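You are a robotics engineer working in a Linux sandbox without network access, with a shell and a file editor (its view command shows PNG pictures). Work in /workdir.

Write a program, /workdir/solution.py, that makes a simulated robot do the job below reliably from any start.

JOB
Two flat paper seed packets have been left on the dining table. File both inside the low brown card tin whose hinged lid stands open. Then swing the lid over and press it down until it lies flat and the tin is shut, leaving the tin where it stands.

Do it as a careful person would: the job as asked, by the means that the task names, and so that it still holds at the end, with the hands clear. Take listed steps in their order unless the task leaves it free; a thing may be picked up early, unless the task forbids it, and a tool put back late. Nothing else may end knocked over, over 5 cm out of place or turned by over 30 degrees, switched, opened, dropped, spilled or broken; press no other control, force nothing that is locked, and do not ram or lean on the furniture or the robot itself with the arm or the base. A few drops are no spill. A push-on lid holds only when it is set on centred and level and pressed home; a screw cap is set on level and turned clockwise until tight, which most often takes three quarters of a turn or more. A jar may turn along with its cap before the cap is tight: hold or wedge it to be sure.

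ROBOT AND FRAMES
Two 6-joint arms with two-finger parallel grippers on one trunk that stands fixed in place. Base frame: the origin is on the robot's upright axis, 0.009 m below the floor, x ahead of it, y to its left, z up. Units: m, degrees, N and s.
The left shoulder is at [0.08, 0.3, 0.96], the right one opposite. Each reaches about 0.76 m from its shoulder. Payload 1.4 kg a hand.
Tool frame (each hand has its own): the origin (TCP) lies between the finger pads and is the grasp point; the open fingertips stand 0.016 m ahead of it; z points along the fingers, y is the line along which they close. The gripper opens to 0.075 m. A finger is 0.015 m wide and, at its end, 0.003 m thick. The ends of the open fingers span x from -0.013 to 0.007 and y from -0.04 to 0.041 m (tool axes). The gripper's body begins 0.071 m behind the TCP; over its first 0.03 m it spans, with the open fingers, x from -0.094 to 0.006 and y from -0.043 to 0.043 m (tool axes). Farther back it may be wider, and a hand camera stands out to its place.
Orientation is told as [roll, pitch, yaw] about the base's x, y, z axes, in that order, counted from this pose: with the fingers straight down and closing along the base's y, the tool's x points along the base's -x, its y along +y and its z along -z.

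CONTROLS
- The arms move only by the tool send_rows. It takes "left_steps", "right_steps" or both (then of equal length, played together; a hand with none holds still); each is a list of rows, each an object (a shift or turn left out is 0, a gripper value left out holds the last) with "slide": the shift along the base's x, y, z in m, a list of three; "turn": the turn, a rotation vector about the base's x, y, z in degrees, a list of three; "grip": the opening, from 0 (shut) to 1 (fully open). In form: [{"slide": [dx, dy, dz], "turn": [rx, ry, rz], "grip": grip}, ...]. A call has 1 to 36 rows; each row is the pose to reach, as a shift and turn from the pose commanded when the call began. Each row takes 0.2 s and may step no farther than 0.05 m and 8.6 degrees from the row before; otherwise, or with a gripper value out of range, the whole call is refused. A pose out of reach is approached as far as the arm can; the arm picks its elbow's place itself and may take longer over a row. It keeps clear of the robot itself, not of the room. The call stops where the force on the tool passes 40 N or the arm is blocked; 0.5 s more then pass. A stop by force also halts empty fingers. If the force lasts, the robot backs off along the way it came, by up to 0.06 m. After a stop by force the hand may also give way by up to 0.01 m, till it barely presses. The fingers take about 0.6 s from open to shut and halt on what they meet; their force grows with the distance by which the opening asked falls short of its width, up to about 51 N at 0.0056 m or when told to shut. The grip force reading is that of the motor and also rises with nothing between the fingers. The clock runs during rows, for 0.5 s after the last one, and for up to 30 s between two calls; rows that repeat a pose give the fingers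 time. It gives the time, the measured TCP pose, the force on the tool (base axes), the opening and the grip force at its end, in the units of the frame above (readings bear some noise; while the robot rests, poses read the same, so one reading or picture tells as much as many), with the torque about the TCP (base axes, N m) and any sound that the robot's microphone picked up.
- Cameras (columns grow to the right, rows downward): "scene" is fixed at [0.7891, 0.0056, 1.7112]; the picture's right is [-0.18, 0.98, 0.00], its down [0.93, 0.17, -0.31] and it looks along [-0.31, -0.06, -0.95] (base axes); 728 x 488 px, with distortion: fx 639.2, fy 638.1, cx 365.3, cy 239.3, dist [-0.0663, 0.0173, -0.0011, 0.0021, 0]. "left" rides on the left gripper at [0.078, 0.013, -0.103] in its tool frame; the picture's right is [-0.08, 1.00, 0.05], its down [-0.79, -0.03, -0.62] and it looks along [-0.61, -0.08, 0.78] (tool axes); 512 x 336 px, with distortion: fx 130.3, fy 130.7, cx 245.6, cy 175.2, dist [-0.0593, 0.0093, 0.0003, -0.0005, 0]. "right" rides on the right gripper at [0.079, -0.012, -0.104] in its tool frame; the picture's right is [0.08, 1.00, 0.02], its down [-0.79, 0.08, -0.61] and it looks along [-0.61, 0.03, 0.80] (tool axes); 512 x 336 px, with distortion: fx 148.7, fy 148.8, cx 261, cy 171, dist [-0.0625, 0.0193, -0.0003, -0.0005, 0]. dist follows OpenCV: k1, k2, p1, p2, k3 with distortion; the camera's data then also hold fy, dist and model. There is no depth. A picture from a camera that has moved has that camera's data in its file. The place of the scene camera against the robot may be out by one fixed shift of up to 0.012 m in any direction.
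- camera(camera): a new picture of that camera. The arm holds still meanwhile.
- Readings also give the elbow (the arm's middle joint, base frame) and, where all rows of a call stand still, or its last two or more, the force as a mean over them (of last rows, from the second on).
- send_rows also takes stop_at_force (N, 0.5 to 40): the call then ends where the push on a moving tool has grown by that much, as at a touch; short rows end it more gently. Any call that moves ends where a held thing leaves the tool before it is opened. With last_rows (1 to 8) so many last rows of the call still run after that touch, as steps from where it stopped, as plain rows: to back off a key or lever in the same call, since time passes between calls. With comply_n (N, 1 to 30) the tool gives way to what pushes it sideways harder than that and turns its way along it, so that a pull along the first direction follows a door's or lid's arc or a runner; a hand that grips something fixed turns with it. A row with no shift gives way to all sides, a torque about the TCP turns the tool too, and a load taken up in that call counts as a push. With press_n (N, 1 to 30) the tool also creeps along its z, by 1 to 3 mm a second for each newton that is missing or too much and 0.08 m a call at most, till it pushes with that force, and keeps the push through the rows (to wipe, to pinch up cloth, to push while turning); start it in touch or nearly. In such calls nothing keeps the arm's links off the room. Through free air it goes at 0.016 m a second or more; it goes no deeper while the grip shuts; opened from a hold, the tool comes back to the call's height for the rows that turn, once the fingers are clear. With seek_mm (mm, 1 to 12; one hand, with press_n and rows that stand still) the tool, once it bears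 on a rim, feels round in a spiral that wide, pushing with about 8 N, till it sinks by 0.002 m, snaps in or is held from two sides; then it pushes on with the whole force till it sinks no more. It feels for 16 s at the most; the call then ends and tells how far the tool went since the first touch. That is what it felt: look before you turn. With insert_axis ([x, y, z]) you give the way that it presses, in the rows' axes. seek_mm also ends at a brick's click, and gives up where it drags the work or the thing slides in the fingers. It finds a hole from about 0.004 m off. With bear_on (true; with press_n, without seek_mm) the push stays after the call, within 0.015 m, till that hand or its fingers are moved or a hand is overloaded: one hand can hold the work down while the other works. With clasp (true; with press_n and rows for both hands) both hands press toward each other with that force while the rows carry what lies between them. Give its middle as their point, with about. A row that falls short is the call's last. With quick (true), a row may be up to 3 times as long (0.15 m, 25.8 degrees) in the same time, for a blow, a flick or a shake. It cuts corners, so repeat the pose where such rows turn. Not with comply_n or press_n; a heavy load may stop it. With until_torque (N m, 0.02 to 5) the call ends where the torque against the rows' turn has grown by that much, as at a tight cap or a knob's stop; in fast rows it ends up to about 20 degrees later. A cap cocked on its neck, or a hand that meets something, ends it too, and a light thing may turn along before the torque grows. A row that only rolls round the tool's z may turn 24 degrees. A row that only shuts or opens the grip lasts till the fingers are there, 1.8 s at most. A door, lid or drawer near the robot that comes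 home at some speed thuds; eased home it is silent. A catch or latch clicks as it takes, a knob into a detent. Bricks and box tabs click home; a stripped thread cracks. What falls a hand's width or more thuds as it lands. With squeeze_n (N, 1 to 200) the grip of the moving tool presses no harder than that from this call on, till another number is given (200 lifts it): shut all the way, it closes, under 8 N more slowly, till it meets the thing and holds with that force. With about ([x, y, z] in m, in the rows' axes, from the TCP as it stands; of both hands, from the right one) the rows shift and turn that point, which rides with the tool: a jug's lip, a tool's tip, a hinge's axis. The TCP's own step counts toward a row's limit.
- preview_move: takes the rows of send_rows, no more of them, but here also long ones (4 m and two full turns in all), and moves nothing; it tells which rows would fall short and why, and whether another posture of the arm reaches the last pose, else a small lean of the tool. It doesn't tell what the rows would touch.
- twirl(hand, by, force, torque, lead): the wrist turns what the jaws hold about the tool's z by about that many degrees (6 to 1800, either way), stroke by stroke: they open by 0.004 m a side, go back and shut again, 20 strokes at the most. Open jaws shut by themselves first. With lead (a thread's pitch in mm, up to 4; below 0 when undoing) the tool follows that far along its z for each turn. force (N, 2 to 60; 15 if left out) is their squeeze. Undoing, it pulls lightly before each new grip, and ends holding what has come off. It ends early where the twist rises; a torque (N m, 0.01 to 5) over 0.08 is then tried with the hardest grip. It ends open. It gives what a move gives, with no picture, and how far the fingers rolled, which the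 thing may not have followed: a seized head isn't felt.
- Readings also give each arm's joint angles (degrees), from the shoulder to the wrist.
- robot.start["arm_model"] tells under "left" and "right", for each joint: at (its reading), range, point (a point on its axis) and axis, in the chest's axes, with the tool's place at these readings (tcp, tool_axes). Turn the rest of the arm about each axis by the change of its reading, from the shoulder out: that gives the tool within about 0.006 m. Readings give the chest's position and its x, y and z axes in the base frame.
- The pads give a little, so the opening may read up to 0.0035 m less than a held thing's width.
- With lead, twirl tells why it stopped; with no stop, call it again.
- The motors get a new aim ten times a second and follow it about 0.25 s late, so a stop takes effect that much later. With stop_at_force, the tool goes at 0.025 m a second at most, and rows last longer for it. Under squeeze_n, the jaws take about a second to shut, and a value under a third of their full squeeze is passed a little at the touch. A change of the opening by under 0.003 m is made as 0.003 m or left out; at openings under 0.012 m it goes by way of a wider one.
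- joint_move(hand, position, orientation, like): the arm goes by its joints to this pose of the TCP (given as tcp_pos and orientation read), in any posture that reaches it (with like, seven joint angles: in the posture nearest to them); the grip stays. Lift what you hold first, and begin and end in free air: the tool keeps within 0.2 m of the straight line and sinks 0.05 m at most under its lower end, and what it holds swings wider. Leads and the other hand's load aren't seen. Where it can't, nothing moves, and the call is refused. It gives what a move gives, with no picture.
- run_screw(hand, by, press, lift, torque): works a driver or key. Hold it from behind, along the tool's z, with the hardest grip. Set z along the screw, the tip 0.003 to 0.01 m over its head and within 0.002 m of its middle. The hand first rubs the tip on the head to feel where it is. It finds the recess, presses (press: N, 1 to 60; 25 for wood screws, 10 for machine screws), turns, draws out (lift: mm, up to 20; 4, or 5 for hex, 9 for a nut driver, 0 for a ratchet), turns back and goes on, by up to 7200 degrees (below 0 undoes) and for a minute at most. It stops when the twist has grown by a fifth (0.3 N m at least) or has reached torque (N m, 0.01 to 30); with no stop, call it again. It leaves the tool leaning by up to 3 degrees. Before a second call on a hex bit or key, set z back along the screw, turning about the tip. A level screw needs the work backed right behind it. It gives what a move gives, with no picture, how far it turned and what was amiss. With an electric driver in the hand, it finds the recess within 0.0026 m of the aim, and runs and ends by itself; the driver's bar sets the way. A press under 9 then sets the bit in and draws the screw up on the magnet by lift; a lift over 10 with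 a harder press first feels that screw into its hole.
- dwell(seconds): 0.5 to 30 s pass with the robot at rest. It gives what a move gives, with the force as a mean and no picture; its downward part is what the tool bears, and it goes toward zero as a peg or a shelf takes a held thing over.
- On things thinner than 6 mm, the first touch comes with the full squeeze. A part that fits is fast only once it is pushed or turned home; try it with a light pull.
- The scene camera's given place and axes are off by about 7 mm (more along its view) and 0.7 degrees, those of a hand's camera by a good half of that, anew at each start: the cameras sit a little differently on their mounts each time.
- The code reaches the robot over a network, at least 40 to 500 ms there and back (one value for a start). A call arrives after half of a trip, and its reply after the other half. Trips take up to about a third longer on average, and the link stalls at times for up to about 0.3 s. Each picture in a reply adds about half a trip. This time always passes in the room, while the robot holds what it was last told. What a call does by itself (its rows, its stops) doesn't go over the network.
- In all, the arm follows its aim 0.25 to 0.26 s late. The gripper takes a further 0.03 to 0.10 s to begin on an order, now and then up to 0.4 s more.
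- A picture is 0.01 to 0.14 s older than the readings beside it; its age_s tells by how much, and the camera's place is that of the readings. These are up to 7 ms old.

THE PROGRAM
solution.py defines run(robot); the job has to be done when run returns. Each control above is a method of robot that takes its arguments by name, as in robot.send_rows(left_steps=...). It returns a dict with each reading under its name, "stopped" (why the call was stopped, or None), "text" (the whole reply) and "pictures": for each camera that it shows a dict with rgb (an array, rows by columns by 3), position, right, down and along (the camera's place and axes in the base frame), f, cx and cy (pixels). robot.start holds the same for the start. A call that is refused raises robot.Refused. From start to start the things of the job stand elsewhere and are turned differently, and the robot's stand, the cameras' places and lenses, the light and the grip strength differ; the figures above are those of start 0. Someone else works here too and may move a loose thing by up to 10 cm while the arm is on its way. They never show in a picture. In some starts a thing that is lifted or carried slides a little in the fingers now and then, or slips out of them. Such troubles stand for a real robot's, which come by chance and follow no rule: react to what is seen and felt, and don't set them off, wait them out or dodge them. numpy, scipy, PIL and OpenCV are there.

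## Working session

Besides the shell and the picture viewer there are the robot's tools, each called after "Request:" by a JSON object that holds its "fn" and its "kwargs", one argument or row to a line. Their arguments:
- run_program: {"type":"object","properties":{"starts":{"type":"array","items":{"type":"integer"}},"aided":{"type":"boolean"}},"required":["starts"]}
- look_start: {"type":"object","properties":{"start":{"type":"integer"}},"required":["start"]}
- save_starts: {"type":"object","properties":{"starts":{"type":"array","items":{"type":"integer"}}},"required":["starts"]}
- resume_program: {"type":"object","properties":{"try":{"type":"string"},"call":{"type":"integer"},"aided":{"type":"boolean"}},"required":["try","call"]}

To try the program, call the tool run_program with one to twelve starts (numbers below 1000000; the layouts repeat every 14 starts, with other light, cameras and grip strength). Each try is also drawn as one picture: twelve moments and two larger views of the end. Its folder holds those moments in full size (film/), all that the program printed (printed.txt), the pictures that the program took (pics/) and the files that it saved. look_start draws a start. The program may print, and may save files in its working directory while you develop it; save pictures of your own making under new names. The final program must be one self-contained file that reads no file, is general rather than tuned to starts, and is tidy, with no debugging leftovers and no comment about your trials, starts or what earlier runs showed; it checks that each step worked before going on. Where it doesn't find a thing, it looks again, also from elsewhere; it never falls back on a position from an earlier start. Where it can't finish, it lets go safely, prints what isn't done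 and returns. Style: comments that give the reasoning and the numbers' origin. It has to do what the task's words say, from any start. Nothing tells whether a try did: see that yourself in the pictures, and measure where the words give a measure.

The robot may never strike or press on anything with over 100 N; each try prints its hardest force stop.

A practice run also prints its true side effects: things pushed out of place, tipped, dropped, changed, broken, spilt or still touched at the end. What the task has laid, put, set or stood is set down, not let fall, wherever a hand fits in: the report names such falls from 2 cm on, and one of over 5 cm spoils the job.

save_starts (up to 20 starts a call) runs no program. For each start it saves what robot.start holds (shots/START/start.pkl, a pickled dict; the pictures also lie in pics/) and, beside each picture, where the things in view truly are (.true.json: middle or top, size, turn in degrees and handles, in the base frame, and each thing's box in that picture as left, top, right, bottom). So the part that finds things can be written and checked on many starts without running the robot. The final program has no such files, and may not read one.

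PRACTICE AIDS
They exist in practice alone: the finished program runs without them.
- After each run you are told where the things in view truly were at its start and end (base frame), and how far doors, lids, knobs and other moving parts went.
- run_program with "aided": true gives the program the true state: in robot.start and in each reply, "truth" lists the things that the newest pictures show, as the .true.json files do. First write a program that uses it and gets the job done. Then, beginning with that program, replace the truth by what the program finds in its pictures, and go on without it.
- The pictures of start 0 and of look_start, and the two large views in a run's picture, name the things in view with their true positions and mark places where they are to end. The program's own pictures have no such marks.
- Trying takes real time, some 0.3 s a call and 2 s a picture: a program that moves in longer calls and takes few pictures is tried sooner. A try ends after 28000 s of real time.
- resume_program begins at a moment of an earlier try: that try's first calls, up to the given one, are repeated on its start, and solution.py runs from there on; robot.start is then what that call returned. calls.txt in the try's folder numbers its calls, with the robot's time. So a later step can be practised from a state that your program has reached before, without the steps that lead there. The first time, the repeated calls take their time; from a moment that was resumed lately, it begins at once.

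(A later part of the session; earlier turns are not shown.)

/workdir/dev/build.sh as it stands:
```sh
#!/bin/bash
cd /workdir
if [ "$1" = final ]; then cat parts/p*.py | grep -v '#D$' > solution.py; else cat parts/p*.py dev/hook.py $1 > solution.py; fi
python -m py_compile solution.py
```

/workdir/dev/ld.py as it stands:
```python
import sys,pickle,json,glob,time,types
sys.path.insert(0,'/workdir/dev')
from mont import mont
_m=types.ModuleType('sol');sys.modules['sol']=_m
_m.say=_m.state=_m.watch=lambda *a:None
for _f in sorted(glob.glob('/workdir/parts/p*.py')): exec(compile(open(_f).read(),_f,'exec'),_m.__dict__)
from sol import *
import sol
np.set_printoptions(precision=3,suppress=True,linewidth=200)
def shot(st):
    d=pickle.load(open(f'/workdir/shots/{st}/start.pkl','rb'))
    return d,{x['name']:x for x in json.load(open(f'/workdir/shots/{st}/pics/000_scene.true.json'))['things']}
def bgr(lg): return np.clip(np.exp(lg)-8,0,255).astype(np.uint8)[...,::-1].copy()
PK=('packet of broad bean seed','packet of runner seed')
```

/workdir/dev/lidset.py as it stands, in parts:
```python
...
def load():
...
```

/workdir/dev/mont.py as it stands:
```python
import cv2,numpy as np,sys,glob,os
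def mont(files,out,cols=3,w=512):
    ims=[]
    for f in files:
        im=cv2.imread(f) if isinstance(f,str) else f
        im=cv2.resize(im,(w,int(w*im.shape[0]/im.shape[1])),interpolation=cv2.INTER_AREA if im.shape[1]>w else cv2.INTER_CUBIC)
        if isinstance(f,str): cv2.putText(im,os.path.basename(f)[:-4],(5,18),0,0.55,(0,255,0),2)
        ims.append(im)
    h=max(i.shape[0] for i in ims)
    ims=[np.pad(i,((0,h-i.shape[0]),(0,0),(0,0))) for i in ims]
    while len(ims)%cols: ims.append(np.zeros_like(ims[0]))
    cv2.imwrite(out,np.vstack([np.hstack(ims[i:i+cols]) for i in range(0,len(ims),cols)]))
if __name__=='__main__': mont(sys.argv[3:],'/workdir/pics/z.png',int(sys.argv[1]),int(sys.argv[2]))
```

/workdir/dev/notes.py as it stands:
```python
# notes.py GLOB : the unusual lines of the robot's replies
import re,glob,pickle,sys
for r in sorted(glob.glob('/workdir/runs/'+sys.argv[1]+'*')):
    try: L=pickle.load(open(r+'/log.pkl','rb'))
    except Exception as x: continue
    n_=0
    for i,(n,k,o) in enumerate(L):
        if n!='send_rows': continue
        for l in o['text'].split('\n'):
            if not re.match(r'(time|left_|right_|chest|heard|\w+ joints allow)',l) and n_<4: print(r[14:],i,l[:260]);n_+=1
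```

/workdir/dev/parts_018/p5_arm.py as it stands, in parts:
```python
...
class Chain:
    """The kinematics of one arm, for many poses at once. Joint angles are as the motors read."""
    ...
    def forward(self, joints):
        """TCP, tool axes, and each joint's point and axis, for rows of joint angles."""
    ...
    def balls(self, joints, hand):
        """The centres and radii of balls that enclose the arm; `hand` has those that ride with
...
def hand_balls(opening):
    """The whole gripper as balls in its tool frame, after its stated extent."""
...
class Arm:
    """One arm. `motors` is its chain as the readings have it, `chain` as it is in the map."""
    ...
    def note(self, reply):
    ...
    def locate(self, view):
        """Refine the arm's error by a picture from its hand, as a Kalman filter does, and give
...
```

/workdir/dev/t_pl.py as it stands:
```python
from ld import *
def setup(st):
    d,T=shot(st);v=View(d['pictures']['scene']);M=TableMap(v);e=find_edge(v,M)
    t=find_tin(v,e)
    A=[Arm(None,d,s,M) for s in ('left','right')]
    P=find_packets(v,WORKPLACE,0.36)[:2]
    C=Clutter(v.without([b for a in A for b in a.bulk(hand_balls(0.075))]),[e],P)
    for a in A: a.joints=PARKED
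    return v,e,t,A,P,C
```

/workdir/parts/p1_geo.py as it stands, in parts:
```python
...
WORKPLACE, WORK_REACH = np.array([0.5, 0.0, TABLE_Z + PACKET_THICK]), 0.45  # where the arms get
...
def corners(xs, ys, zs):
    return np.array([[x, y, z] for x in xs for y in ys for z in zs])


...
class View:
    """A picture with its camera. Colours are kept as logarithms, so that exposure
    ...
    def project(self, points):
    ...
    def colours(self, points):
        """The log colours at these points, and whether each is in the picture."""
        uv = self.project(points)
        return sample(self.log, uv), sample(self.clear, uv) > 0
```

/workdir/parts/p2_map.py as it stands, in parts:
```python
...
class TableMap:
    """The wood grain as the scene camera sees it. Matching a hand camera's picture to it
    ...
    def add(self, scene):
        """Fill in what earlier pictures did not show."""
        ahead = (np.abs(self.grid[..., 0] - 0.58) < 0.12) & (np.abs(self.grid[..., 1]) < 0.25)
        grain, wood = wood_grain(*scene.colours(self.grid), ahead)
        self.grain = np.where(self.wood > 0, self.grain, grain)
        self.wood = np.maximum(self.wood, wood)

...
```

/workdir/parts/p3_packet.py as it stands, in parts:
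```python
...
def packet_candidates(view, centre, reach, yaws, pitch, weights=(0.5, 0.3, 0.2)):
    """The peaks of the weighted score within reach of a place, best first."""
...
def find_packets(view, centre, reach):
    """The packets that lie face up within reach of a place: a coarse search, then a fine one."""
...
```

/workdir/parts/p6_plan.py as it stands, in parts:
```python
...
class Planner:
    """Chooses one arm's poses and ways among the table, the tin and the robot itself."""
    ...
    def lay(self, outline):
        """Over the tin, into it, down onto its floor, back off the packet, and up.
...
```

```bash
cd /workdir/dev && cp parts_018/p6_plan.py ../parts/ && cat > t_lay2.py <<'EOF'
from t_pl import *
def do(st):
    v,e,t,A,P,C=setup(st);PL=[Planner(a,o_,[e],t,C,P) for a,o_ in (A,A[::-1])];fn=f'/tmp/lay{st}.pkl'
    return '%d '%st+' | '.join(' '.join('%.2f'%c for c in sorted(PL[k].lay(out).cost for _ in range(6))) for k,out in pickle.load(open(fn,'rb')))
from multiprocessing import Pool
with Pool(2) as p:
    for o in p.imap(do,map(int,sys.argv[1:])): print(o,flush=True)
EOF
export OMP_NUM_THREADS=1 OPENBLAS_NUM_THREADS=1;time python t_lay2.py 0 1 2 3 4 5 6 8 9 10 11 12 13; grep plan ../runs/018_start7/out.txt | cut -c1-150 | sed -n 5,14p
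```

```text
0 1.09 1.09 1.09 1.09 1.09 1.09 | 1.09 1.09 1.09 1.09 1.09 1.10
1 1.36 1.36 1.36 1.36 1.37 1.37 | 2.38 2.38 2.38 2.38 2.40 2.44
2 0.93 0.93 0.94 0.94 0.95 1.09
3 1.17 1.17 1.17 1.17 1.17 1.17 | 0.92 0.92 0.92 0.92 0.92 0.93
4 1.25 1.25 1.25 1.25 1.25 1.26 | 0.99 0.99 1.00 1.01 1.01 1.01
5 1.04 1.04 1.04 1.04 1.04 1.13 | 0.67 0.67 0.67 0.67 0.67 0.67
6 0.98 0.98 0.98 0.98 0.98 0.99 | 0.93 0.93 0.93 0.93 0.93 0.93
8 1.33 1.33 1.33 1.33 1.33 1.33 | 1.25 1.25 1.25 1.25 1.25 1.25
9 0.95 0.95 0.95 0.95 0.95 0.95 | 1.40 1.40 1.40 1.40 1.40 1.42
10 1.17 1.17 1.17 1.17 1.17 1.17 | 0.99 0.99 0.99 0.99 0.99 0.99
11 0.90 0.90 0.90 0.90 0.90 0.90 | 0.98 0.98 0.98 0.98 0.99 0.99
12 0.99 0.99 0.99 0.99 0.99 1.00 | 1.12 1.12 1.12 1.12 1.12 1.13
13 1.89 1.89 1.89 1.89 1.89 1.89 | 0.79 0.79 0.79 0.79 0.79 0.79
49 plan right cost 0.29 [-12.4 89.1 93.2 -0.697 -0.091 0.035 0.021 0.000] [[38 31 84 24 92] 26]
55 plan right cost 0.30 [-12.2 89.3 92.6 -0.656 -0.694 0.066 0.014 -0.000] [[39 59 99 24 99] 25]
71 plan right cost 2.86 [-0.398 89.6 38.8 3.0 0.086] [[14 99 99 20 99] 5]
82 plan right cost 1.61 [14.2 35.0 -14.5 -0.000 0.003] [[44 32 31 99 7] 38]
99 plan left cost 0.05 [-68.3 27.5 -86.3 0.096 -0.000 0.000] [[99 60 17 99 34] 32]
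real	1m27.350s
user	2m39.432s
sys	0m2.595s
```

```bash
cd /workdir && dev/build.sh
```

```text
(no output)
```

Request:
{"fn": "run_program", "kwargs": {
  "starts": [56,57,58,59,60,61,62,63,64,65,66,67],
  "aided": true
}}

```text
start 56: the program ran to its end; ended at 295 s after 121 calls; force stops 0; side effects: none; picture: runs/019_start56/film.png
truly, at the start (base frame, m): packet of broad bean seed middle [0.575, 0.177, 0.761], turned 174.0 degrees; recipes tin middle [0.646, -0.005, 0.786], turned 15.0 degrees; packet of runner seed middle [0.593, -0.255, 0.761], turned -101.0 degrees; recipes tin lid middle [0.628, 0.064, 0.879], turned to 97.4 degrees (shut 0.0, open 105.0); tea plate middle [0.81, 0.232, 0.774], turned -175.0 degrees; place mat middle [0.81, 0.232, 0.761], turned -175.0 degrees; sugar lump middle [0.797, -0.15, 0.779], turned -42.0 degrees; sugar lump middle [0.81, -0.163, 0.779], turned -42.0 degrees
truly, at the end (base frame, m): recipes tin middle [0.646, -0.005, 0.786], turned 15.0 degrees; packet of runner seed middle [0.626, -0.015, 0.769]; recipes tin lid middle [0.647, -0.009, 0.816], turned to -0.0 degrees (shut 0.0, open 105.0)
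truly, parts that move: recipes tin lid turns from 0 (shut) to 105 (open) degrees: 97.4 at the start, -0 to 97.5 on the way, -0 at the end
Both packets are filed and the lid has clicked shut.

start 57: the program ran to its end; ended at 362 s after 136 calls; force stops 1, the hardest at 40 N; side effects: none; picture: runs/019_start57/film.png
truly, at the start (base frame, m): packet of broad bean seed middle [0.504, 0.211, 0.745], turned -112.0 degrees; recipes tin middle [0.65, 0.044, 0.769], turned -180.0 degrees; packet of runner seed middle [0.478, -0.091, 0.745], turned 11.0 degrees; recipes tin lid middle [0.65, -0.027, 0.858], turned to 100.0 degrees (shut 0.0, open 105.0)
truly, at the end (base frame, m): packet of broad bean seed middle [0.614, 0.038, 0.752]; recipes tin middle [0.65, 0.044, 0.769], turned -180.0 degrees; packet of runner seed middle [0.644, 0.054, 0.751]; recipes tin lid middle [0.65, 0.048, 0.798], turned to -0.0 degrees (shut 0.0, open 105.0)
truly, parts that move: recipes tin lid turns from 0 (shut) to 105 (open) degrees: 100 at the start, -0 to 100.1 on the way, -0 at the end
Trying again: stopped in row 2 (left hand): the force on the tool passed its limit at 40 N (the readings are from after the stop); the commanded pose is now the measured one.
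Both packets are filed and the lid has clicked shut.

start 58: the program ran to its end; ended at 259 s after 114 calls; force stops 0; side effects: none; picture: runs/019_start58/film.png
truly, at the start (base frame, m): packet of broad bean seed middle [0.403, 0.231, 0.757], turned 83.0 degrees; recipes tin middle [0.539, -0.009, 0.78], turned -95.0 degrees; packet of runner seed middle [0.414, -0.127, 0.757], turned -62.0 degrees; recipes tin lid middle [0.596, -0.014, 0.868], turned to 88.5 degrees (shut 0.0, open 105.0); tea plate middle [0.736, 0.277, 0.77], turned -178.0 degrees; place mat middle [0.736, 0.277, 0.757], turned -178.0 degrees; sugar lump middle [0.729, -0.053, 0.775], turned 41.0 degrees; sugar lump middle [0.743, -0.069, 0.775], turned 41.0 degrees; sugar bowl middle [0.743, -0.055, 0.787], turned 41.0 degrees; toast rack middle [0.827, -0.278, 0.786], turned 5.0 degrees; sugar lump middle [0.744, -0.04, 0.775], turned 41.0 degrees; sugar lump middle [0.757, -0.057, 0.775], turned 41.0 degrees
truly, at the end (base frame, m): packet of broad bean seed middle [0.528, -0.014, 0.763]; recipes tin middle [0.539, -0.009, 0.78], turned -95.0 degrees; packet of runner seed middle [0.514, -0.016, 0.764]; recipes tin lid middle [0.535, -0.009, 0.808], turned to -0.0 degrees (shut 0.0, open 105.0)
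truly, parts that move: recipes tin lid turns from 0 (shut) to 105 (open) degrees: 88.5 at the start, -0 to 88.5 on the way, -0 at the end
Both packets are filed and the lid has clicked shut.

start 59: the program ran to its end; ended at 294 s after 124 calls; force stops 0; side effects: none; picture: runs/019_start59/film.png
truly, at the start (base frame, m): packet of broad bean seed middle [0.59, 0.146, 0.76], turned 79.0 degrees; recipes tin middle [0.557, -0.163, 0.782], turned -145.0 degrees; packet of runner seed middle [0.381, -0.157, 0.76], turned 153.0 degrees; recipes tin lid middle [0.598, -0.221, 0.865], turned to 103.9 degrees (shut 0.0, open 105.0)
truly, at the end (base frame, m): packet of broad bean seed middle [0.548, -0.166, 0.766]; recipes tin middle [0.557, -0.163, 0.782], turned -145.0 degrees; recipes tin lid middle [0.555, -0.16, 0.81], turned to -0.0 degrees (shut 0.0, open 105.0)
truly, parts that move: recipes tin lid turns from 0 (shut) to 105 (open) degrees: 103.9 at the start, -0 to 104 on the way, -0 at the end
Both packets are filed and the lid has clicked shut.

start 60: the program ran to its end; ended at 315 s after 115 calls; force stops 0; side effects: none; picture: runs/019_start60/film.png
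truly, at the start (base frame, m): packet of broad bean seed middle [0.481, 0.156, 0.76], turned -105.0 degrees; recipes tin middle [0.624, -0.059, 0.783], turned -91.0 degrees; packet of runner seed middle [0.641, -0.273, 0.76], turned 86.0 degrees; recipes tin lid middle [0.685, -0.06, 0.87], turned to 92.5 degrees (shut 0.0, open 105.0); sugar lump middle [0.81, -0.187, 0.778], turned 19.0 degrees; sugar lump middle [0.817, -0.207, 0.778], turned 19.0 degrees
truly, at the end (base frame, m): packet of broad bean seed middle [0.613, -0.08, 0.766]; recipes tin middle [0.624, -0.059, 0.783], turned -91.0 degrees; packet of runner seed middle [0.623, -0.055, 0.766]; recipes tin lid middle [0.621, -0.058, 0.811], turned to -0.0 degrees (shut 0.0, open 105.0)
truly, parts that move: recipes tin lid turns from 0 (shut) to 105 (open) degrees: 92.5 at the start, -0 to 92.6 on the way, -0 at the end
Both packets are filed and the lid has clicked shut.

start 61: the program ran to its end; ended at 305 s after 119 calls; force stops 0; side effects: none; picture: runs/019_start61/film.png
truly, at the start (base frame, m): packet of broad bean seed middle [0.595, 0.11, 0.749], turned -30.0 degrees; recipes tin middle [0.547, -0.054, 0.773], turned -11.0 degrees; packet of runner seed middle [0.462, -0.256, 0.749], turned 136.0 degrees; recipes tin lid middle [0.56, 0.019, 0.865], turned to 100.0 degrees (shut 0.0, open 105.0); toast rack middle [0.744, -0.394, 0.778], turned -44.0 degrees; sugar lump middle [0.782, -0.207, 0.766], turned -9.0 degrees; sugar lump middle [0.786, -0.186, 0.766], turned -9.0 degrees; sugar bowl middle [0.793, -0.199, 0.778], turned -9.0 degrees; sugar lump middle [0.801, -0.211, 0.766], turned -9.0 degrees; sugar lump middle [0.805, -0.19, 0.766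], turned -9.0 degrees
truly, at the end (base frame, m): recipes tin middle [0.547, -0.054, 0.773], turned -11.0 degrees; packet of runner seed middle [0.53, -0.071, 0.753]; recipes tin lid middle [0.546, -0.058, 0.803], turned to -0.0 degrees (shut 0.0, open 105.0)
truly, parts that move: recipes tin lid turns from 0 (shut) to 105 (open) degrees: 100 at the start, -0 to 100.1 on the way, -0 at the end
Trying again: the packet is no longer where it was.
Both packets are filed and the lid has clicked shut.

start 62: the program ran to its end; ended at 290 s after 111 calls; force stops 0; side effects: none; picture: runs/019_start62/film.png
truly, at the start (base frame, m): packet of broad bean seed middle [0.44, 0.093, 0.755], turned 145.0 degrees; recipes tin middle [0.578, -0.006, 0.778], turned -26.0 degrees; packet of runner seed middle [0.497, -0.156, 0.755], turned 84.0 degrees; recipes tin lid middle [0.608, 0.056, 0.863], turned to 100.0 degrees (shut 0.0, open 105.0)
truly, at the end (base frame, m): packet of broad bean seed middle [0.569, -0.005, 0.76]; recipes tin middle [0.578, -0.006, 0.778], turned -26.0 degrees; packet of runner seed middle [0.57, -0.015, 0.764]; recipes tin lid middle [0.576, -0.01, 0.806], turned to -0.0 degrees (shut 0.0, open 105.0)
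truly, parts that move: recipes tin lid turns from 0 (shut) to 105 (open) degrees: 100 at the start, -0 to 100.1 on the way, -0 at the end
Both packets are filed and the lid has clicked shut.

start 63: the program ran to its end; ended at 350 s after 130 calls; force stops 0; side effects: none; picture: runs/019_start63/film.png
truly, at the start (base frame, m): packet of broad bean seed middle [0.583, 0.145, 0.744], turned 33.0 degrees; recipes tin middle [0.45, -0.022, 0.768], turned -68.0 degrees; packet of runner seed middle [0.418, -0.215, 0.744], turned -119.0 degrees; recipes tin lid middle [0.51, 0.003, 0.861], turned to 92.2 degrees (shut 0.0, open 105.0)
truly, at the end (base frame, m): recipes tin middle [0.45, -0.022, 0.768], turned -68.0 degrees; recipes tin lid middle [0.446, -0.023, 0.798], turned to -0.0 degrees (shut 0.0, open 105.0); sugar lump middle [0.669, -0.333, 0.761], turned -65.0 degrees
truly, parts that move: recipes tin lid turns from 0 (shut) to 105 (open) degrees: 92.2 at the start, -0 to 92.3 on the way, -0 at the end
Trying again: the packet is no longer where it was.
Both packets are filed and the lid has clicked shut.

start 64: the program ran to its end; ended at 286 s after 116 calls; force stops 0; side effects: none; picture: runs/019_start64/film.png
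truly, at the start (base frame, m): packet of broad bean seed middle [0.518, 0.097, 0.754], turned 89.0 degrees; recipes tin middle [0.529, -0.109, 0.777], turned 163.0 degrees; packet of runner seed middle [0.338, -0.247, 0.754], turned 11.0 degrees; recipes tin lid middle [0.506, -0.181, 0.866], turned to 103.1 degrees (shut 0.0, open 105.0); toast rack middle [0.762, -0.358, 0.783], turned -34.0 degrees; sugar lump middle [0.736, -0.14, 0.771], turned -43.0 degrees; tea plate middle [0.748, 0.161, 0.766], turned -177.0 degrees; sugar lump middle [0.749, -0.153, 0.771], turned -43.0 degrees; place mat middle [0.748, 0.161, 0.754], turned -177.0 degrees; sugar bowl middle [0.75, -0.139, 0.783], turned -43.0 degrees; sugar lump middle [0.751, -0.125, 0.771], turned -43.0 degrees; sugar lump middle [0.765, -0.138, 0.771], turned -43.0 degrees
truly, at the end (base frame, m): packet of broad bean seed middle [0.531, -0.104, 0.759]; recipes tin middle [0.529, -0.109, 0.777], turned 163.0 degrees; packet of runner seed middle [0.531, -0.111, 0.757]; recipes tin lid middle [0.53, -0.106, 0.807], turned to -0.0 degrees (shut 0.0, open 105.0)
truly, parts that move: recipes tin lid turns from 0 (shut) to 105 (open) degrees: 103.1 at the start, -0 to 103.2 on the way, -0 at the end
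Both packets are filed and the lid has clicked shut.

start 65: the program ran to its end; ended at 214 s after 69 calls; force stops 0; side effects: none; picture: runs/019_start65/film.png
truly, at the start (base frame, m): packet of broad bean seed middle [0.519, 0.262, 0.745], turned -152.0 degrees; recipes tin middle [0.556, -0.102, 0.768], turned 25.0 degrees; packet of runner seed middle [0.383, -0.174, 0.745], turned -55.0 degrees; recipes tin lid middle [0.526, -0.039, 0.858], turned to 97.1 degrees (shut 0.0, open 105.0)
truly, at the end (base frame, m): packet of broad bean seed middle [0.519, 0.262, 0.745], turned -152.0 degrees; recipes tin middle [0.556, -0.102, 0.768], turned 25.0 degrees; packet of runner seed middle [0.565, -0.112, 0.749]; recipes tin lid middle [0.526, -0.039, 0.858], turned to 97.1 degrees (shut 0.0, open 105.0)
truly, parts that move: recipes tin lid turns from 0 (shut) to 105 (open) degrees: 97.1 at the start, 97.1 to 97.1 on the way, 97.1 at the end
Not done, as a packet is nowhere to be seen: 1 of 2 packets are filed, and the lid is not latched.

start 66: the program ran to its end; ended at 246 s after 80 calls; force stops 0; side effects: none; picture: runs/019_start66/film.png
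truly, at the start (base frame, m): packet of broad bean seed middle [0.483, 0.1, 0.76], turned 116.0 degrees; recipes tin middle [0.52, -0.089, 0.782], turned -101.0 degrees; packet of runner seed middle [0.489, -0.327, 0.76], turned -11.0 degrees; recipes tin lid middle [0.575, -0.099, 0.866], turned to 89.1 degrees (shut 0.0, open 105.0)
truly, at the end (base frame, m): packet of broad bean seed middle [0.525, -0.088, 0.764]; recipes tin middle [0.52, -0.089, 0.782], turned -101.0 degrees; packet of runner seed middle [0.489, -0.327, 0.76], turned -11.0 degrees; recipes tin lid middle [0.575, -0.099, 0.866], turned to 89.1 degrees (shut 0.0, open 105.0)
truly, parts that move: recipes tin lid turns from 0 (shut) to 105 (open) degrees: 89.1 at the start, 89.1 to 89.1 on the way, 89.1 at the end
Trying again: the packet is no longer where it was.
Not done, as a packet is nowhere to be seen: 1 of 2 packets are filed, and the lid is not latched.

start 67: the program ran to its end; ended at 303 s after 120 calls; force stops 0; side effects: none; picture: runs/019_start67/film.png
truly, at the start (base frame, m): packet of broad bean seed middle [0.601, 0.221, 0.749], turned -112.0 degrees; recipes tin middle [0.513, 0.071, 0.771], turned -77.0 degrees; packet of runner seed middle [0.564, -0.083, 0.749], turned 56.0 degrees; recipes tin lid middle [0.582, 0.087, 0.855], turned to 102.9 degrees (shut 0.0, open 105.0)
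truly, at the end (base frame, m): packet of broad bean seed middle [0.508, 0.059, 0.758]; recipes tin middle [0.513, 0.071, 0.771], turned -77.0 degrees; packet of runner seed middle [0.516, 0.081, 0.753]; recipes tin lid middle [0.51, 0.07, 0.799], turned to -0.0 degrees (shut 0.0, open 105.0)
truly, parts that move: recipes tin lid turns from 0 (shut) to 105 (open) degrees: 102.9 at the start, -0 to 103 on the way, -0 at the end
Both packets are filed and the lid has clicked shut.
```

```bash
cd /workdir && for s in 65 66; do grep "survey\|plan\|SETB" runs/019_start$s/out.txt | cut -c1-150; echo; done; grep -B8 -A8 SETB runs/019_start57/out.txt | cut -c1-170; cd dev; python notes.py 019
```

```text
3 survey [E[3.5 0.313 [-0.288 0.336]]] filed 0 False [P[0.388 -0.178 215 0.81]]
3 plan right cost 0.09 [-69.6 90.0 90.0 -0.131 0.335 0.001 0.004 0.000] [[41 41 55 99 99] 12]
18 plan right cost 2.47 [-0.248 -82.9 21.8 4.7 0.040] [[13 59 25 20 99] 4]
29 plan right cost 1.52 [85.9 35.0 36.1 -0.009 0.005] [[47 14 17 99 99] 10]
45 plan left cost -0.00 [-106.0 68.3 -180.0 0.286] [[99 99 99 99 93] 14]
48 plan right cost 0.00 [54.9 66.3 172.4 0.247] [[99 99 99 99 99] 11]
51 plan right cost -0.00 [-23.3 68.3 -180.0 0.242] [[99 99 82 48 99] 15]
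54 plan left cost 0.06 [-58.2 59.3 -153.4 0.275] [[99 99 83 99 62] 11]
57 plan right cost -0.00 [106.3 68.3 180.0 0.265] [[99 99 99 99 99] 12]
60 plan right cost 0.17 [42.6 52.9 141.2 0.320] [[99 94 99 99 73] 11]
63 plan right cost -0.00 [97.9 68.3 180.0 0.249] [[99 99 99 99 99] 25]
66 plan left cost -0.00 [98.7 68.3 -180.0 0.258] [[99 99 99 99 99] 30]
69 survey  filed 1 False []

3 survey [E[-6.9 0.307 [-0.112 0.352]]] filed 0 False [P[0.493 0.094 24 0.75]]
3 plan left cost 0.21 [58.4 90.0 90.0 -1.2 0.353 0.023 -0.024 -0.000] [[41 68 99 95 80] 13]
7 SETBACK the packet is no longer where it was
9 survey  filed 0 False [P[0.544 0.086 24 0.74]]
9 plan left cost 0.27 [-22.1 71.8 95.0 -1.7 0.447 0.037 -0.028 0.000] [[36 58 43 99 63] 11]
30 plan right cost 1.81 [0.255 93.3 33.0 -8.0 0.100] [[11 99 99 19 99] 12]
41 plan right cost 0.88 [16.7 64.5 -63.2 -0.014 0.002] [[16 8 10 99 99] 21]
56 plan right cost 0.29 [62.3 43.1 169.5 0.318] [[99 99 56 99 77] 10]
59 plan left cost -0.00 [-138.9 68.3 -180.0 0.237] [[95 79 86 99 99] 13]
62 plan left cost 0.31 [-35.8 67.9 98.2 0.293] [[99 99 71 99 88] 8]
65 plan right cost -0.00 [70.0 68.3 180.0 0.262] [[99 99 99 99 99] 15]
68 plan left cost -0.00 [-101.6 68.3 -180.0 0.240] [[98 99 99 99 99] 26]
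71 plan right cost -0.00 [85.8 68.3 -180.0 0.236] [[94 99 99 99 99] 38]
74 plan right cost -0.00 [-60.7 68.3 180.0 0.273] [[99 99 99 99 99] 26]
77 plan left cost -0.00 [-80.7 68.3 -180.0 0.258] [[99 99 99 99 99] 26]
80 survey  filed 1 False []

120 swung tip [281 9 134] w0.0 39.1 F [5 3 -3]  lid 17.0 [0.650 0.044 0.769] 0
123   tin 0.92 T[0.662 0.050 -88.9 0.162 17.7]
123   lowered 0.72 T[0.664 0.049 -89.6 0.162 16]
123 survey  filed 2 False []
124 plan left cost 0.74 [-20.8 49.9 0.011] [[76 27 20 99 99] 10]
126   look left [103 103 2.2] True [-5.9 -0.083 -1.9] [18.6 6.7 5.0] [-0.122 0.213 0.106 3.6 0.059 -0.748]
131 press 4 tip [287 18 61] w0.0 39.5 F [-2 0 6]  lid 1.9 [0.650 0.044 0.769] 0
132 HEARD click
133 SETBACK stopped in row 2 (left hand): the force on the tool passed its limit at 40 N (the readings are from after the stop); the commanded pose is now the measured on
136   tin 0.94 T[0.662 0.050 -89.6 0.163 -0.697]
136   lowered 0.80 T[0.662 0.050 -89.6 0.162 0]
136 survey  filed 2 False []
019_start57 132 stops so far: 1, the hardest at 40 N
019_start57 132 stopped in row 2 (left hand): the force on the tool passed its limit at 40 N (the readings are from after the stop); the commanded pose is now the measured one
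019_start57 133 stops so far: 1, the hardest at 40 N
019_start57 134 stops so far: 1, the hardest at 40 N
```

```bash
cd /workdir/dev && cat > m1.py <<'EOF'
from ld import *
ims=[]
for r,nm,ii in (('019_start65',PK[0],(3,45,67)),('019_start66',PK[1],(3,56,75))):
    L=pickle.load(open(f'/workdir/runs/{r}/log.pkl','rb'));T={x['name']:x for x in L[0][2]['truth']};c=np.r_[T[nm]['centre'][:2],0.755]
    for i,(n,k,o) in enumerate(L):
        for cam,p in o.get('pictures',{}).items():
            v=View(p);uv=v.project(c)
            if (cam=='scene' or i>ii[1]) and v.colours(c[None])[1][0] and (cam=='scene' or norm(v.position-c)<0.42):
                best=packet_candidates(v,c,0.03,T[nm]['yaw']-90+np.arange(-6,7,2),0.00075)[:1]
                print(r,i,cam,uv.round(),[round(b.score,2) for b in best],[(q.centre[:2],round(q.score,2)) for q in (find_packets(v,WORKPLACE,WORK_REACH) if cam=='scene' and i in ii else [])])
            if i in ii[1:]:
                im=bgr(v.log);cv2.circle(im,tuple(map(int,uv)),40,(255,0,0),1);ims.append(cv2.resize(im,(728,488)))
mont(ims,'/workdir/pics/z.png',2,640)
L=pickle.load(open(f'/workdir/runs/019_start57/log.pkl','rb'))
for i in range(129,134): print(i,L[i][0],{k[5:]:v for k,v in L[i][2].items() if k in('left_force','left_tcp_pos','left_joint angles','left_moment')})
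EOF
python m1.py
```

```text
019_start65 0 scene [191. 330.] [0.76] []
019_start65 3 scene [191. 330.] [0.37] [(array([ 0.388, -0.178]), 0.81)]
019_start65 33 scene [191. 330.] [0.37] []
019_start65 45 scene [191. 330.] [0.37] []
019_start65 47 left [305. 222.] [0.32] []
019_start65 56 left [391. 271.] [] []
019_start65 68 left [380. 163.] [0.31] []
019_start66 0 scene [447. 413.] [0.81] []
019_start66 3 scene [447. 413.] [] [(array([0.493, 0.094]), 0.75)]
019_start66 9 scene [447. 413.] [] []
019_start66 44 scene [447. 413.] [0.82] []
019_start66 56 scene [447. 413.] [] [(array([ 0.532, -0.099]), 0.68)]
019_start66 58 right [139. 254.] [0.32] []
019_start66 61 left [36. 76.] [0.35] []
019_start66 67 right [188. 160.] [0.33] []
019_start66 73 right [290. 173.] [] []
129 camera {}
130 send_rows {'tcp_pos': [0.653, 0.0748, 0.8337], 'force': [1.5, -1.2, 3.9], 'moment': [0.04, 0.1, 0.02], 'joint angles': [20.7, 60.5, 0.0, 55.9, 18.6, 89.9, 0.4]}
131 send_rows {'tcp_pos': [0.6529, 0.0751, 0.8309], 'force': [-2.1, 0.2, 6.2], 'moment': [-0.05, 0.03, 0.01], 'joint angles': [20.6, 60.8, 0.0, 55.8, 18.7, 89.2, 0.2]}
132 send_rows {'tcp_pos': [0.6566, 0.0733, 0.8313], 'force': [-0.6, 0.3, 0.9], 'moment': [0.03, 0.12, -0.02], 'joint angles': [20.6, 61.3, 0.0, 55.3, 17.8, 89.4, 0.3]}
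133 send_rows {'tcp_pos': [0.6468, 0.0818, 0.8945], 'force': [-2.1, 2.1, -1.4], 'moment': [0.03, -0.06, -0.05], 'joint angles': [20.3, 58.9, 0.0, 43.4, 35.7, 89.6, 0.4]}
```

View /workdir/pics/z.png

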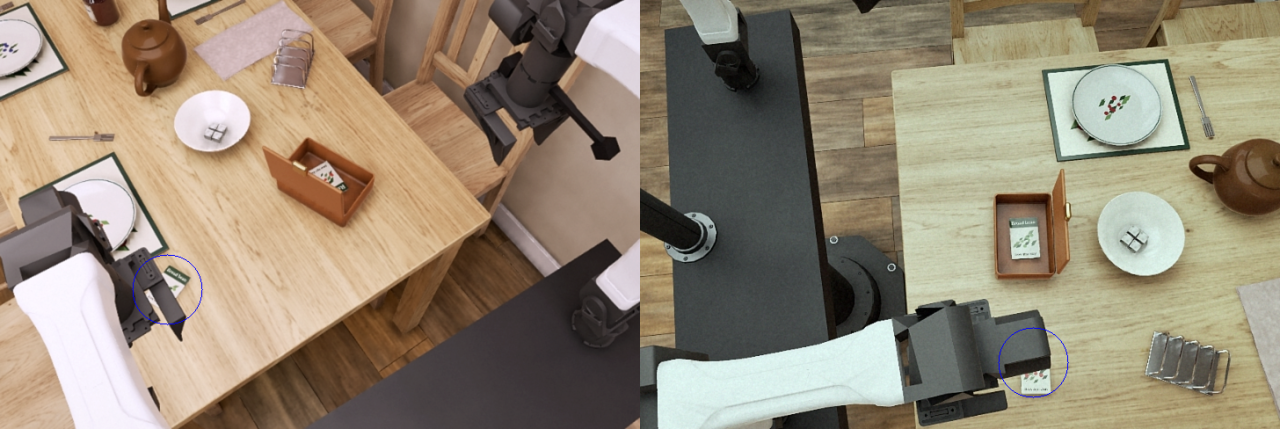

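```bash
cd /workdir/dev && cat > m2.py <<'EOF'
from ld import *
ims=[];V=[]
for r,nm,i0 in (('019_start65',PK[0],45),('019_start66',PK[1],56)):
    L=pickle.load(open(f'/workdir/runs/{r}/log.pkl','rb'));T={x['name']:x for x in L[0][2]['truth']};c=np.r_[T[nm]['centre'][:2],0.755]
    s0=View(L[0][2]['pictures']['scene']);M=TableMap(s0);M.add(View(L[3][2]['pictures']['scene']));P=find_packets(s0,c,0.04)[0];c=P.centre
    A={s:Arm(None,L[0][2],s,M) for s in ('left','right')}
    for i,(n,k,o) in enumerate(L):
        if n=='send_rows': [a.note(o) for a in A.values()]
        if n=='camera' and k['camera']!='scene' and i>i0:
            cam=k['camera'];v=A[cam].locate(View(o['pictures'][cam]));uv=v.project(c)
            if norm(v.position-c)<0.42 and 0<uv[0]<512 and 0<uv[1]<336:
                best=packet_candidates(v,c,0.01,P.yaw+np.arange(-6,7,2),0.00075)[:1];V.append((v,P))
                print(r,i,cam,uv.round(),v.position-c,v.colours(c[None])[1],[round(b.score,2) for b in best])
                im=bgr(v.log);cv2.circle(im,tuple(map(int,uv)),35,(255,0,0),1);ims.append(im)
mont(ims,'/workdir/pics/z.png',3,450)
EOF
python m2.py
```

```text
019_start65 47 left [295. 215.] [-0.043 -0.184  0.28 ] [ True] [0.35]
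019_start65 56 left [379. 263.] [ 0.069 -0.185  0.255] [False] []
019_start65 68 left [372. 164.] [-0.118  0.094  0.251] [False] []
019_start66 58 right [141. 255.] [0.137 0.09  0.288] [False] []
019_start66 61 left [ 6. 70.] [-0.156  0.288  0.227] [ True] [0.36]
019_start66 67 right [190. 164.] [0.094 0.064 0.264] [False] []
019_start66 73 right [293. 178.] [-0.1    0.102  0.232] [False] []
```

View /workdir/pics/z.png

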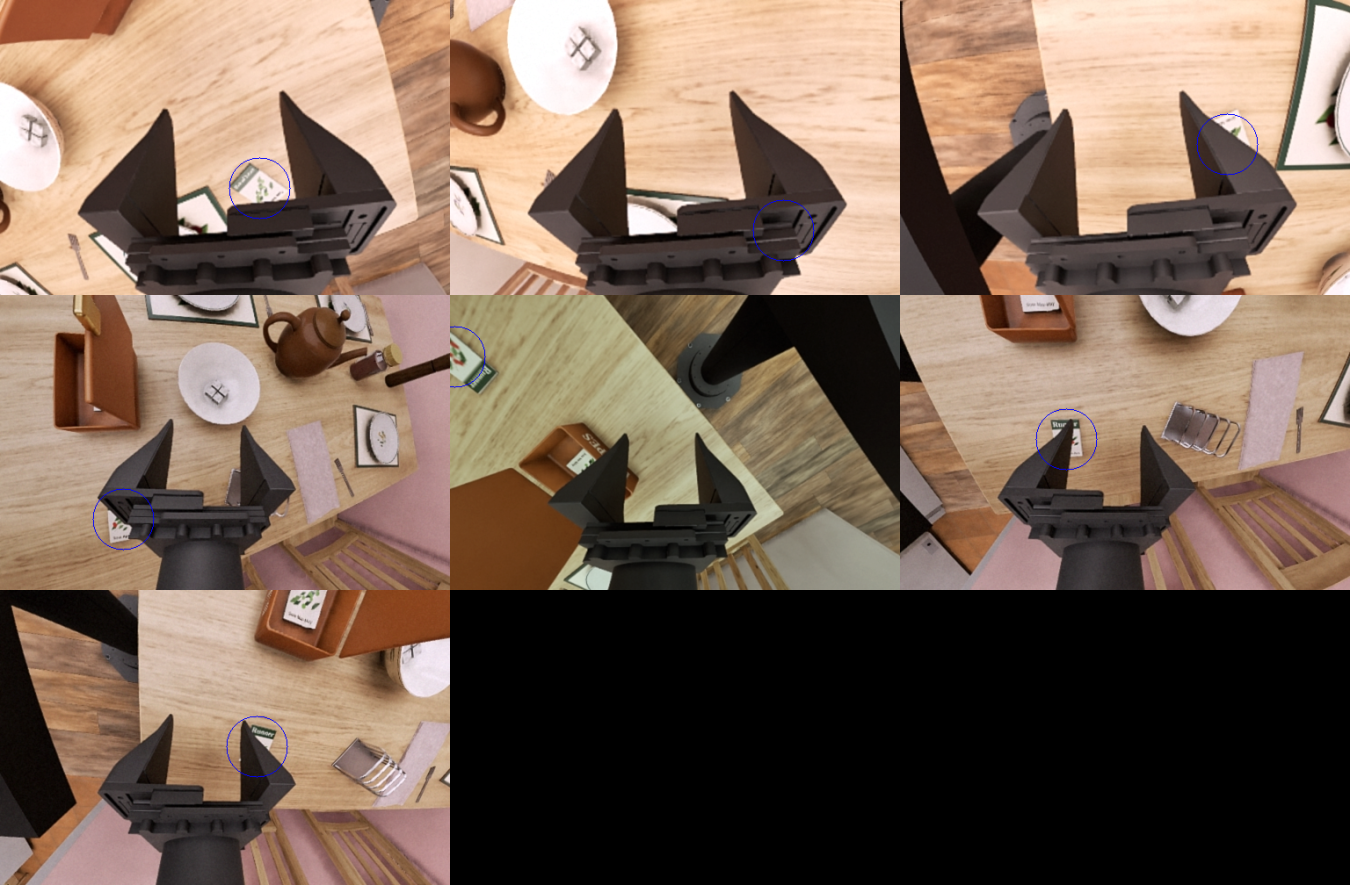

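```bash
cd /workdir/dev && cat > pk1.py <<'EOF'
from ld import *
import itertools
E=[];PP=[]
for st in range(100):
    d,T=shot(st);E.append(d['pictures']['scene']['position'])
    if st<14: PP+=[T[n]['centre'][:2] for n in PK if n in T]
E=np.array(E);print(np.percentile(E,[0,10,50,90,100],axis=0));print(np.percentile(PP,[0,10,50,90,100],axis=0))
C=Chain(d,'left');print(C.low,C.high);H=hand_balls(0.075)
G=corners(np.arange(0.33,0.69,0.02),np.arange(-0.38,0.381,0.02),[0.755])
def hid(q,e):
    c,r=C.balls(np.array([q],float),H);c=c[0];k=(e[2]-0.755)/(e[2]-c[:,2]);s=e+(c-e)*k[:,None]
    return ((cdist(G,s)-r*k*1.05).min(1)<0.04).mean()
for rest in ([5,88,84,90,0],[-10,105,85,90,0],[-20,120,80,90,0],[-20,130,70,90,0],[-5,125,60,90,0],[-20,105,84,90,0],[26.7,93.2,60,90,0]):
    A=np.array([[hid([q]+rest,e) for q in (-60,-40,-20,0,20,40,60)] for e in E]);t,R,p,_=C.forward(np.array([[0]+rest],float))
    print(rest,'tcp',t[0],'elbow',p[0,2],'\n   mean',A.mean(0),'max',A.max(0),'best',np.percentile(A.min(1),[50,90,100]))
EOF
python pk1.py
```

```text
[[ 0.063 -0.344  1.667]
 [ 0.141 -0.143  1.705]
 [ 0.322  0.062  1.741]
 [ 0.535  0.307  1.785]
 [ 0.789  0.493  2.058]]
[[ 0.338 -0.327]
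 [ 0.397 -0.255]
 [ 0.486  0.001]
 [ 0.594  0.214]
 [ 0.641  0.262]]
[-148.     -25.      25.774  -88.       2.    -118.   ] [173. 118. 175.  88. 178. 118.]
[5, 88, 84, 90, 0] tcp [0.319 0.3   1.028] elbow [0.103 0.3   1.223] 
   mean [0.    0.    0.011 0.092 0.18  0.148 0.035] max [0.    0.004 0.111 0.356 0.4   0.46  0.282] best [0. 0. 0.]
[-10, 105, 85, 90, 0] tcp [0.239 0.3   1.018] elbow [0.034 0.3   1.22 ] 
   mean [0.    0.    0.007 0.045 0.079 0.055 0.01 ] max [0.    0.004 0.074 0.222 0.34  0.274 0.132] best [0. 0. 0.]
[-20, 120, 80, 90, 0] tcp [0.197 0.3   0.984] elbow [-0.01   0.3    1.208] 
   mean [0.    0.    0.004 0.022 0.036 0.022 0.002] max [0.    0.001 0.047 0.14  0.214 0.157 0.048] best [0. 0. 0.]
[-20, 130, 70, 90, 0] tcp [0.196 0.3   0.94 ] elbow [-0.01   0.3    1.208] 
   mean [0.    0.    0.004 0.023 0.034 0.017 0.001] max [0.    0.001 0.04  0.125 0.171 0.117 0.027] best [0. 0. 0.]
[-5, 125, 60, 90, 0] tcp [0.255 0.3   0.912] elbow [0.057 0.3   1.223] 
   mean [0.    0.    0.011 0.061 0.09  0.051 0.004] max [0.    0.003 0.058 0.179 0.241 0.197 0.07 ] best [0. 0. 0.]
[-20, 105, 84, 90, 0] tcp [0.231 0.3   1.045] elbow [-0.01   0.3    1.208] 
   mean [0.    0.    0.004 0.024 0.042 0.03  0.005] max [0.    0.003 0.067 0.179 0.302 0.248 0.097] best [0. 0. 0.]
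[26.7, 93.2, 60, 90, 0] tcp [0.397 0.3   0.885] elbow [0.199 0.3   1.196] 
   mean [0.    0.    0.013 0.159 0.27  0.212 0.052] max [0.    0.    0.098 0.311 0.373 0.442 0.231] best [0. 0. 0.]
```

```bash
cd /workdir && for r in runs/01[5-9]*; do grep -A1 "HEARD click" $r/out.txt | tail -1 | awk -v r=${r:14} '{printf "%s:%s %s%s%s  ", r, $3, $11,$12,$13}'; done; echo; grep -h HEARD runs/01[5-9]*/out.txt | cut -d' ' -f2- | sort | uniq -c; cd dev; sed -i 's/^for rest in .*/for rest in ([5,88,84,90,0],[0,93,84,90,0],[-4,95,84,90,0]):/; s/(-60,-40,-20,0,20,40,60)/(-45,-40,-35,-30,-25)/' pk1.py; python pk1.py | tail -6; cat t_self.py | head -30
```

```text
1:4 [-427]  10:4 [-2-28]  12:4 [-8-36]  3:4 [627]  4:8 [-2-211]  14:12 [2012]  15:4 [3-18]  16:4 [228]  17:4 [419]  18:4 [109]  19:12 [-3-312]  20:4 [-216]  23:8 [-2-112]  24:4 [-2-17]  25:4 [4-29]  27:4 [117]  21:4 [-1010]  22:12 [-1014]  26:8 [2112]  30:12 [0-112]  35:4 [-3-37]  36:4 [327]  41:8 [4112]  49:4 [0211]  56:12 [-2-213]  57:stopped onthetool  58:8 [-4-39]  59:4 [-3-16]  60:8 [-2012]  61:4 [4310]  62:4 [-8-45]  63:8 [0011]  64:4 [1-18]  67:12 [-2114]  
     34 HEARD click
[5, 88, 84, 90, 0] tcp [0.319 0.3   1.028] elbow [0.103 0.3   1.223] 
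   mean [0.    0.    0.    0.001 0.004] max [0.    0.004 0.017 0.038 0.071] best [0. 0. 0.]
[0, 93, 84, 90, 0] tcp [0.296 0.3   1.029] elbow [0.08  0.3   1.224] 
   mean [0.    0.    0.    0.002 0.004] max [0.    0.004 0.017 0.037 0.064] best [0. 0. 0.]
[-4, 95, 84, 90, 0] tcp [0.285 0.3   1.036] elbow [0.061 0.3   1.223] 
   mean [0.    0.    0.    0.001 0.004] max [0.    0.004 0.016 0.034 0.06 ] best [0. 0. 0.]
from ld import *
out=[]
for r in sorted(glob.glob('/workdir/runs/01[3-7]*/log.pkl')):
    L=pickle.load(open(r,'rb'));r=r[:-8];C={s:Chain(L[0][2],s) for s in('left','right')}
    for i,(nm,k,o) in enumerate(L[:82 if r.endswith('6_start22') else 999]):
        if nm!='send_rows': continue
        s='left' if 'left_steps' in k else 'right';q=np.array(o[s+'_joint angles'])[JOINTS];H=hand_balls(o[s+'_gripper_width'])
        c,rad=C[s].balls(q[None],H);P=C[s].forward(q[None])[2][0];line=interp1d(range(6),P,axis=0)(np.linspace(1,3,41))
        D=cdist(c[0,7:],line)-rad[7:,None];a,b=np.unravel_index(D.argmin(),D.shape)
        out.append((round(D.min(),3),r[-11:],i,q.round().astype(int).tolist(),a,1+b/20,round(D[11].min(),3),1+D[11].argmin()/20))
out.sort(key=lambda o:o[6]);seen=set()
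for o in out:
    if (o[1],o[2]//8) not in seen and len(seen)<10: seen.add((o[1],o[2]//8));print(*o)
print(C['left'].points,C['left'].rest)
```

```bash
cd /workdir/dev && cat e4.py; grep -h "SETB\|survey" ../runs/017_start1[48]/out.txt ../runs/017_start22/out.txt | cut -c1-140
```

```text
def _run(robot):
    job=Job(robot);watch(job);job.survey();out={'edge':job.edge,'scene':job.scenes[0].__dict__.copy(),'views':[]}
    out['edge']=astuple(job.edge)
    for sign in (1,-1):
        end=job.edge.ends[sign<0];arm=job.arms[sign>0]
        v=arm.look();out['views'].append((sign,'park',dict(v.__dict__)))
        for d in (0.12,0.0):
            plan=job.planner(arm).sight(job.edge.point(end+sign*d,0.15))
            if plan.cost<1:
                v=job.approach(plan);out['views'].append((sign,d,dict(v.__dict__)))
            else: say('no sight',sign,d,plan.cost)
        job.park(arm)
    pickle.dump(out,open('side.pkl','wb'))
3 survey E[-2.4 0.369 [-0.208 0.408]] filed 0 False [P[0.594 -0.253 168 0.83] P[0.577 0.189 84 0.78]]
3 survey E[-4.2 0.375 [-0.272 0.360]] filed 0 False [P[0.619 -0.282 356 0.80] P[0.457 0.147 164 0.76]]
3 survey E[-0.579 0.316 [-0.368 0.288]] filed 0 False [P[0.347 -0.255 281 0.78] P[0.524 0.092 0 0.77]]
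```

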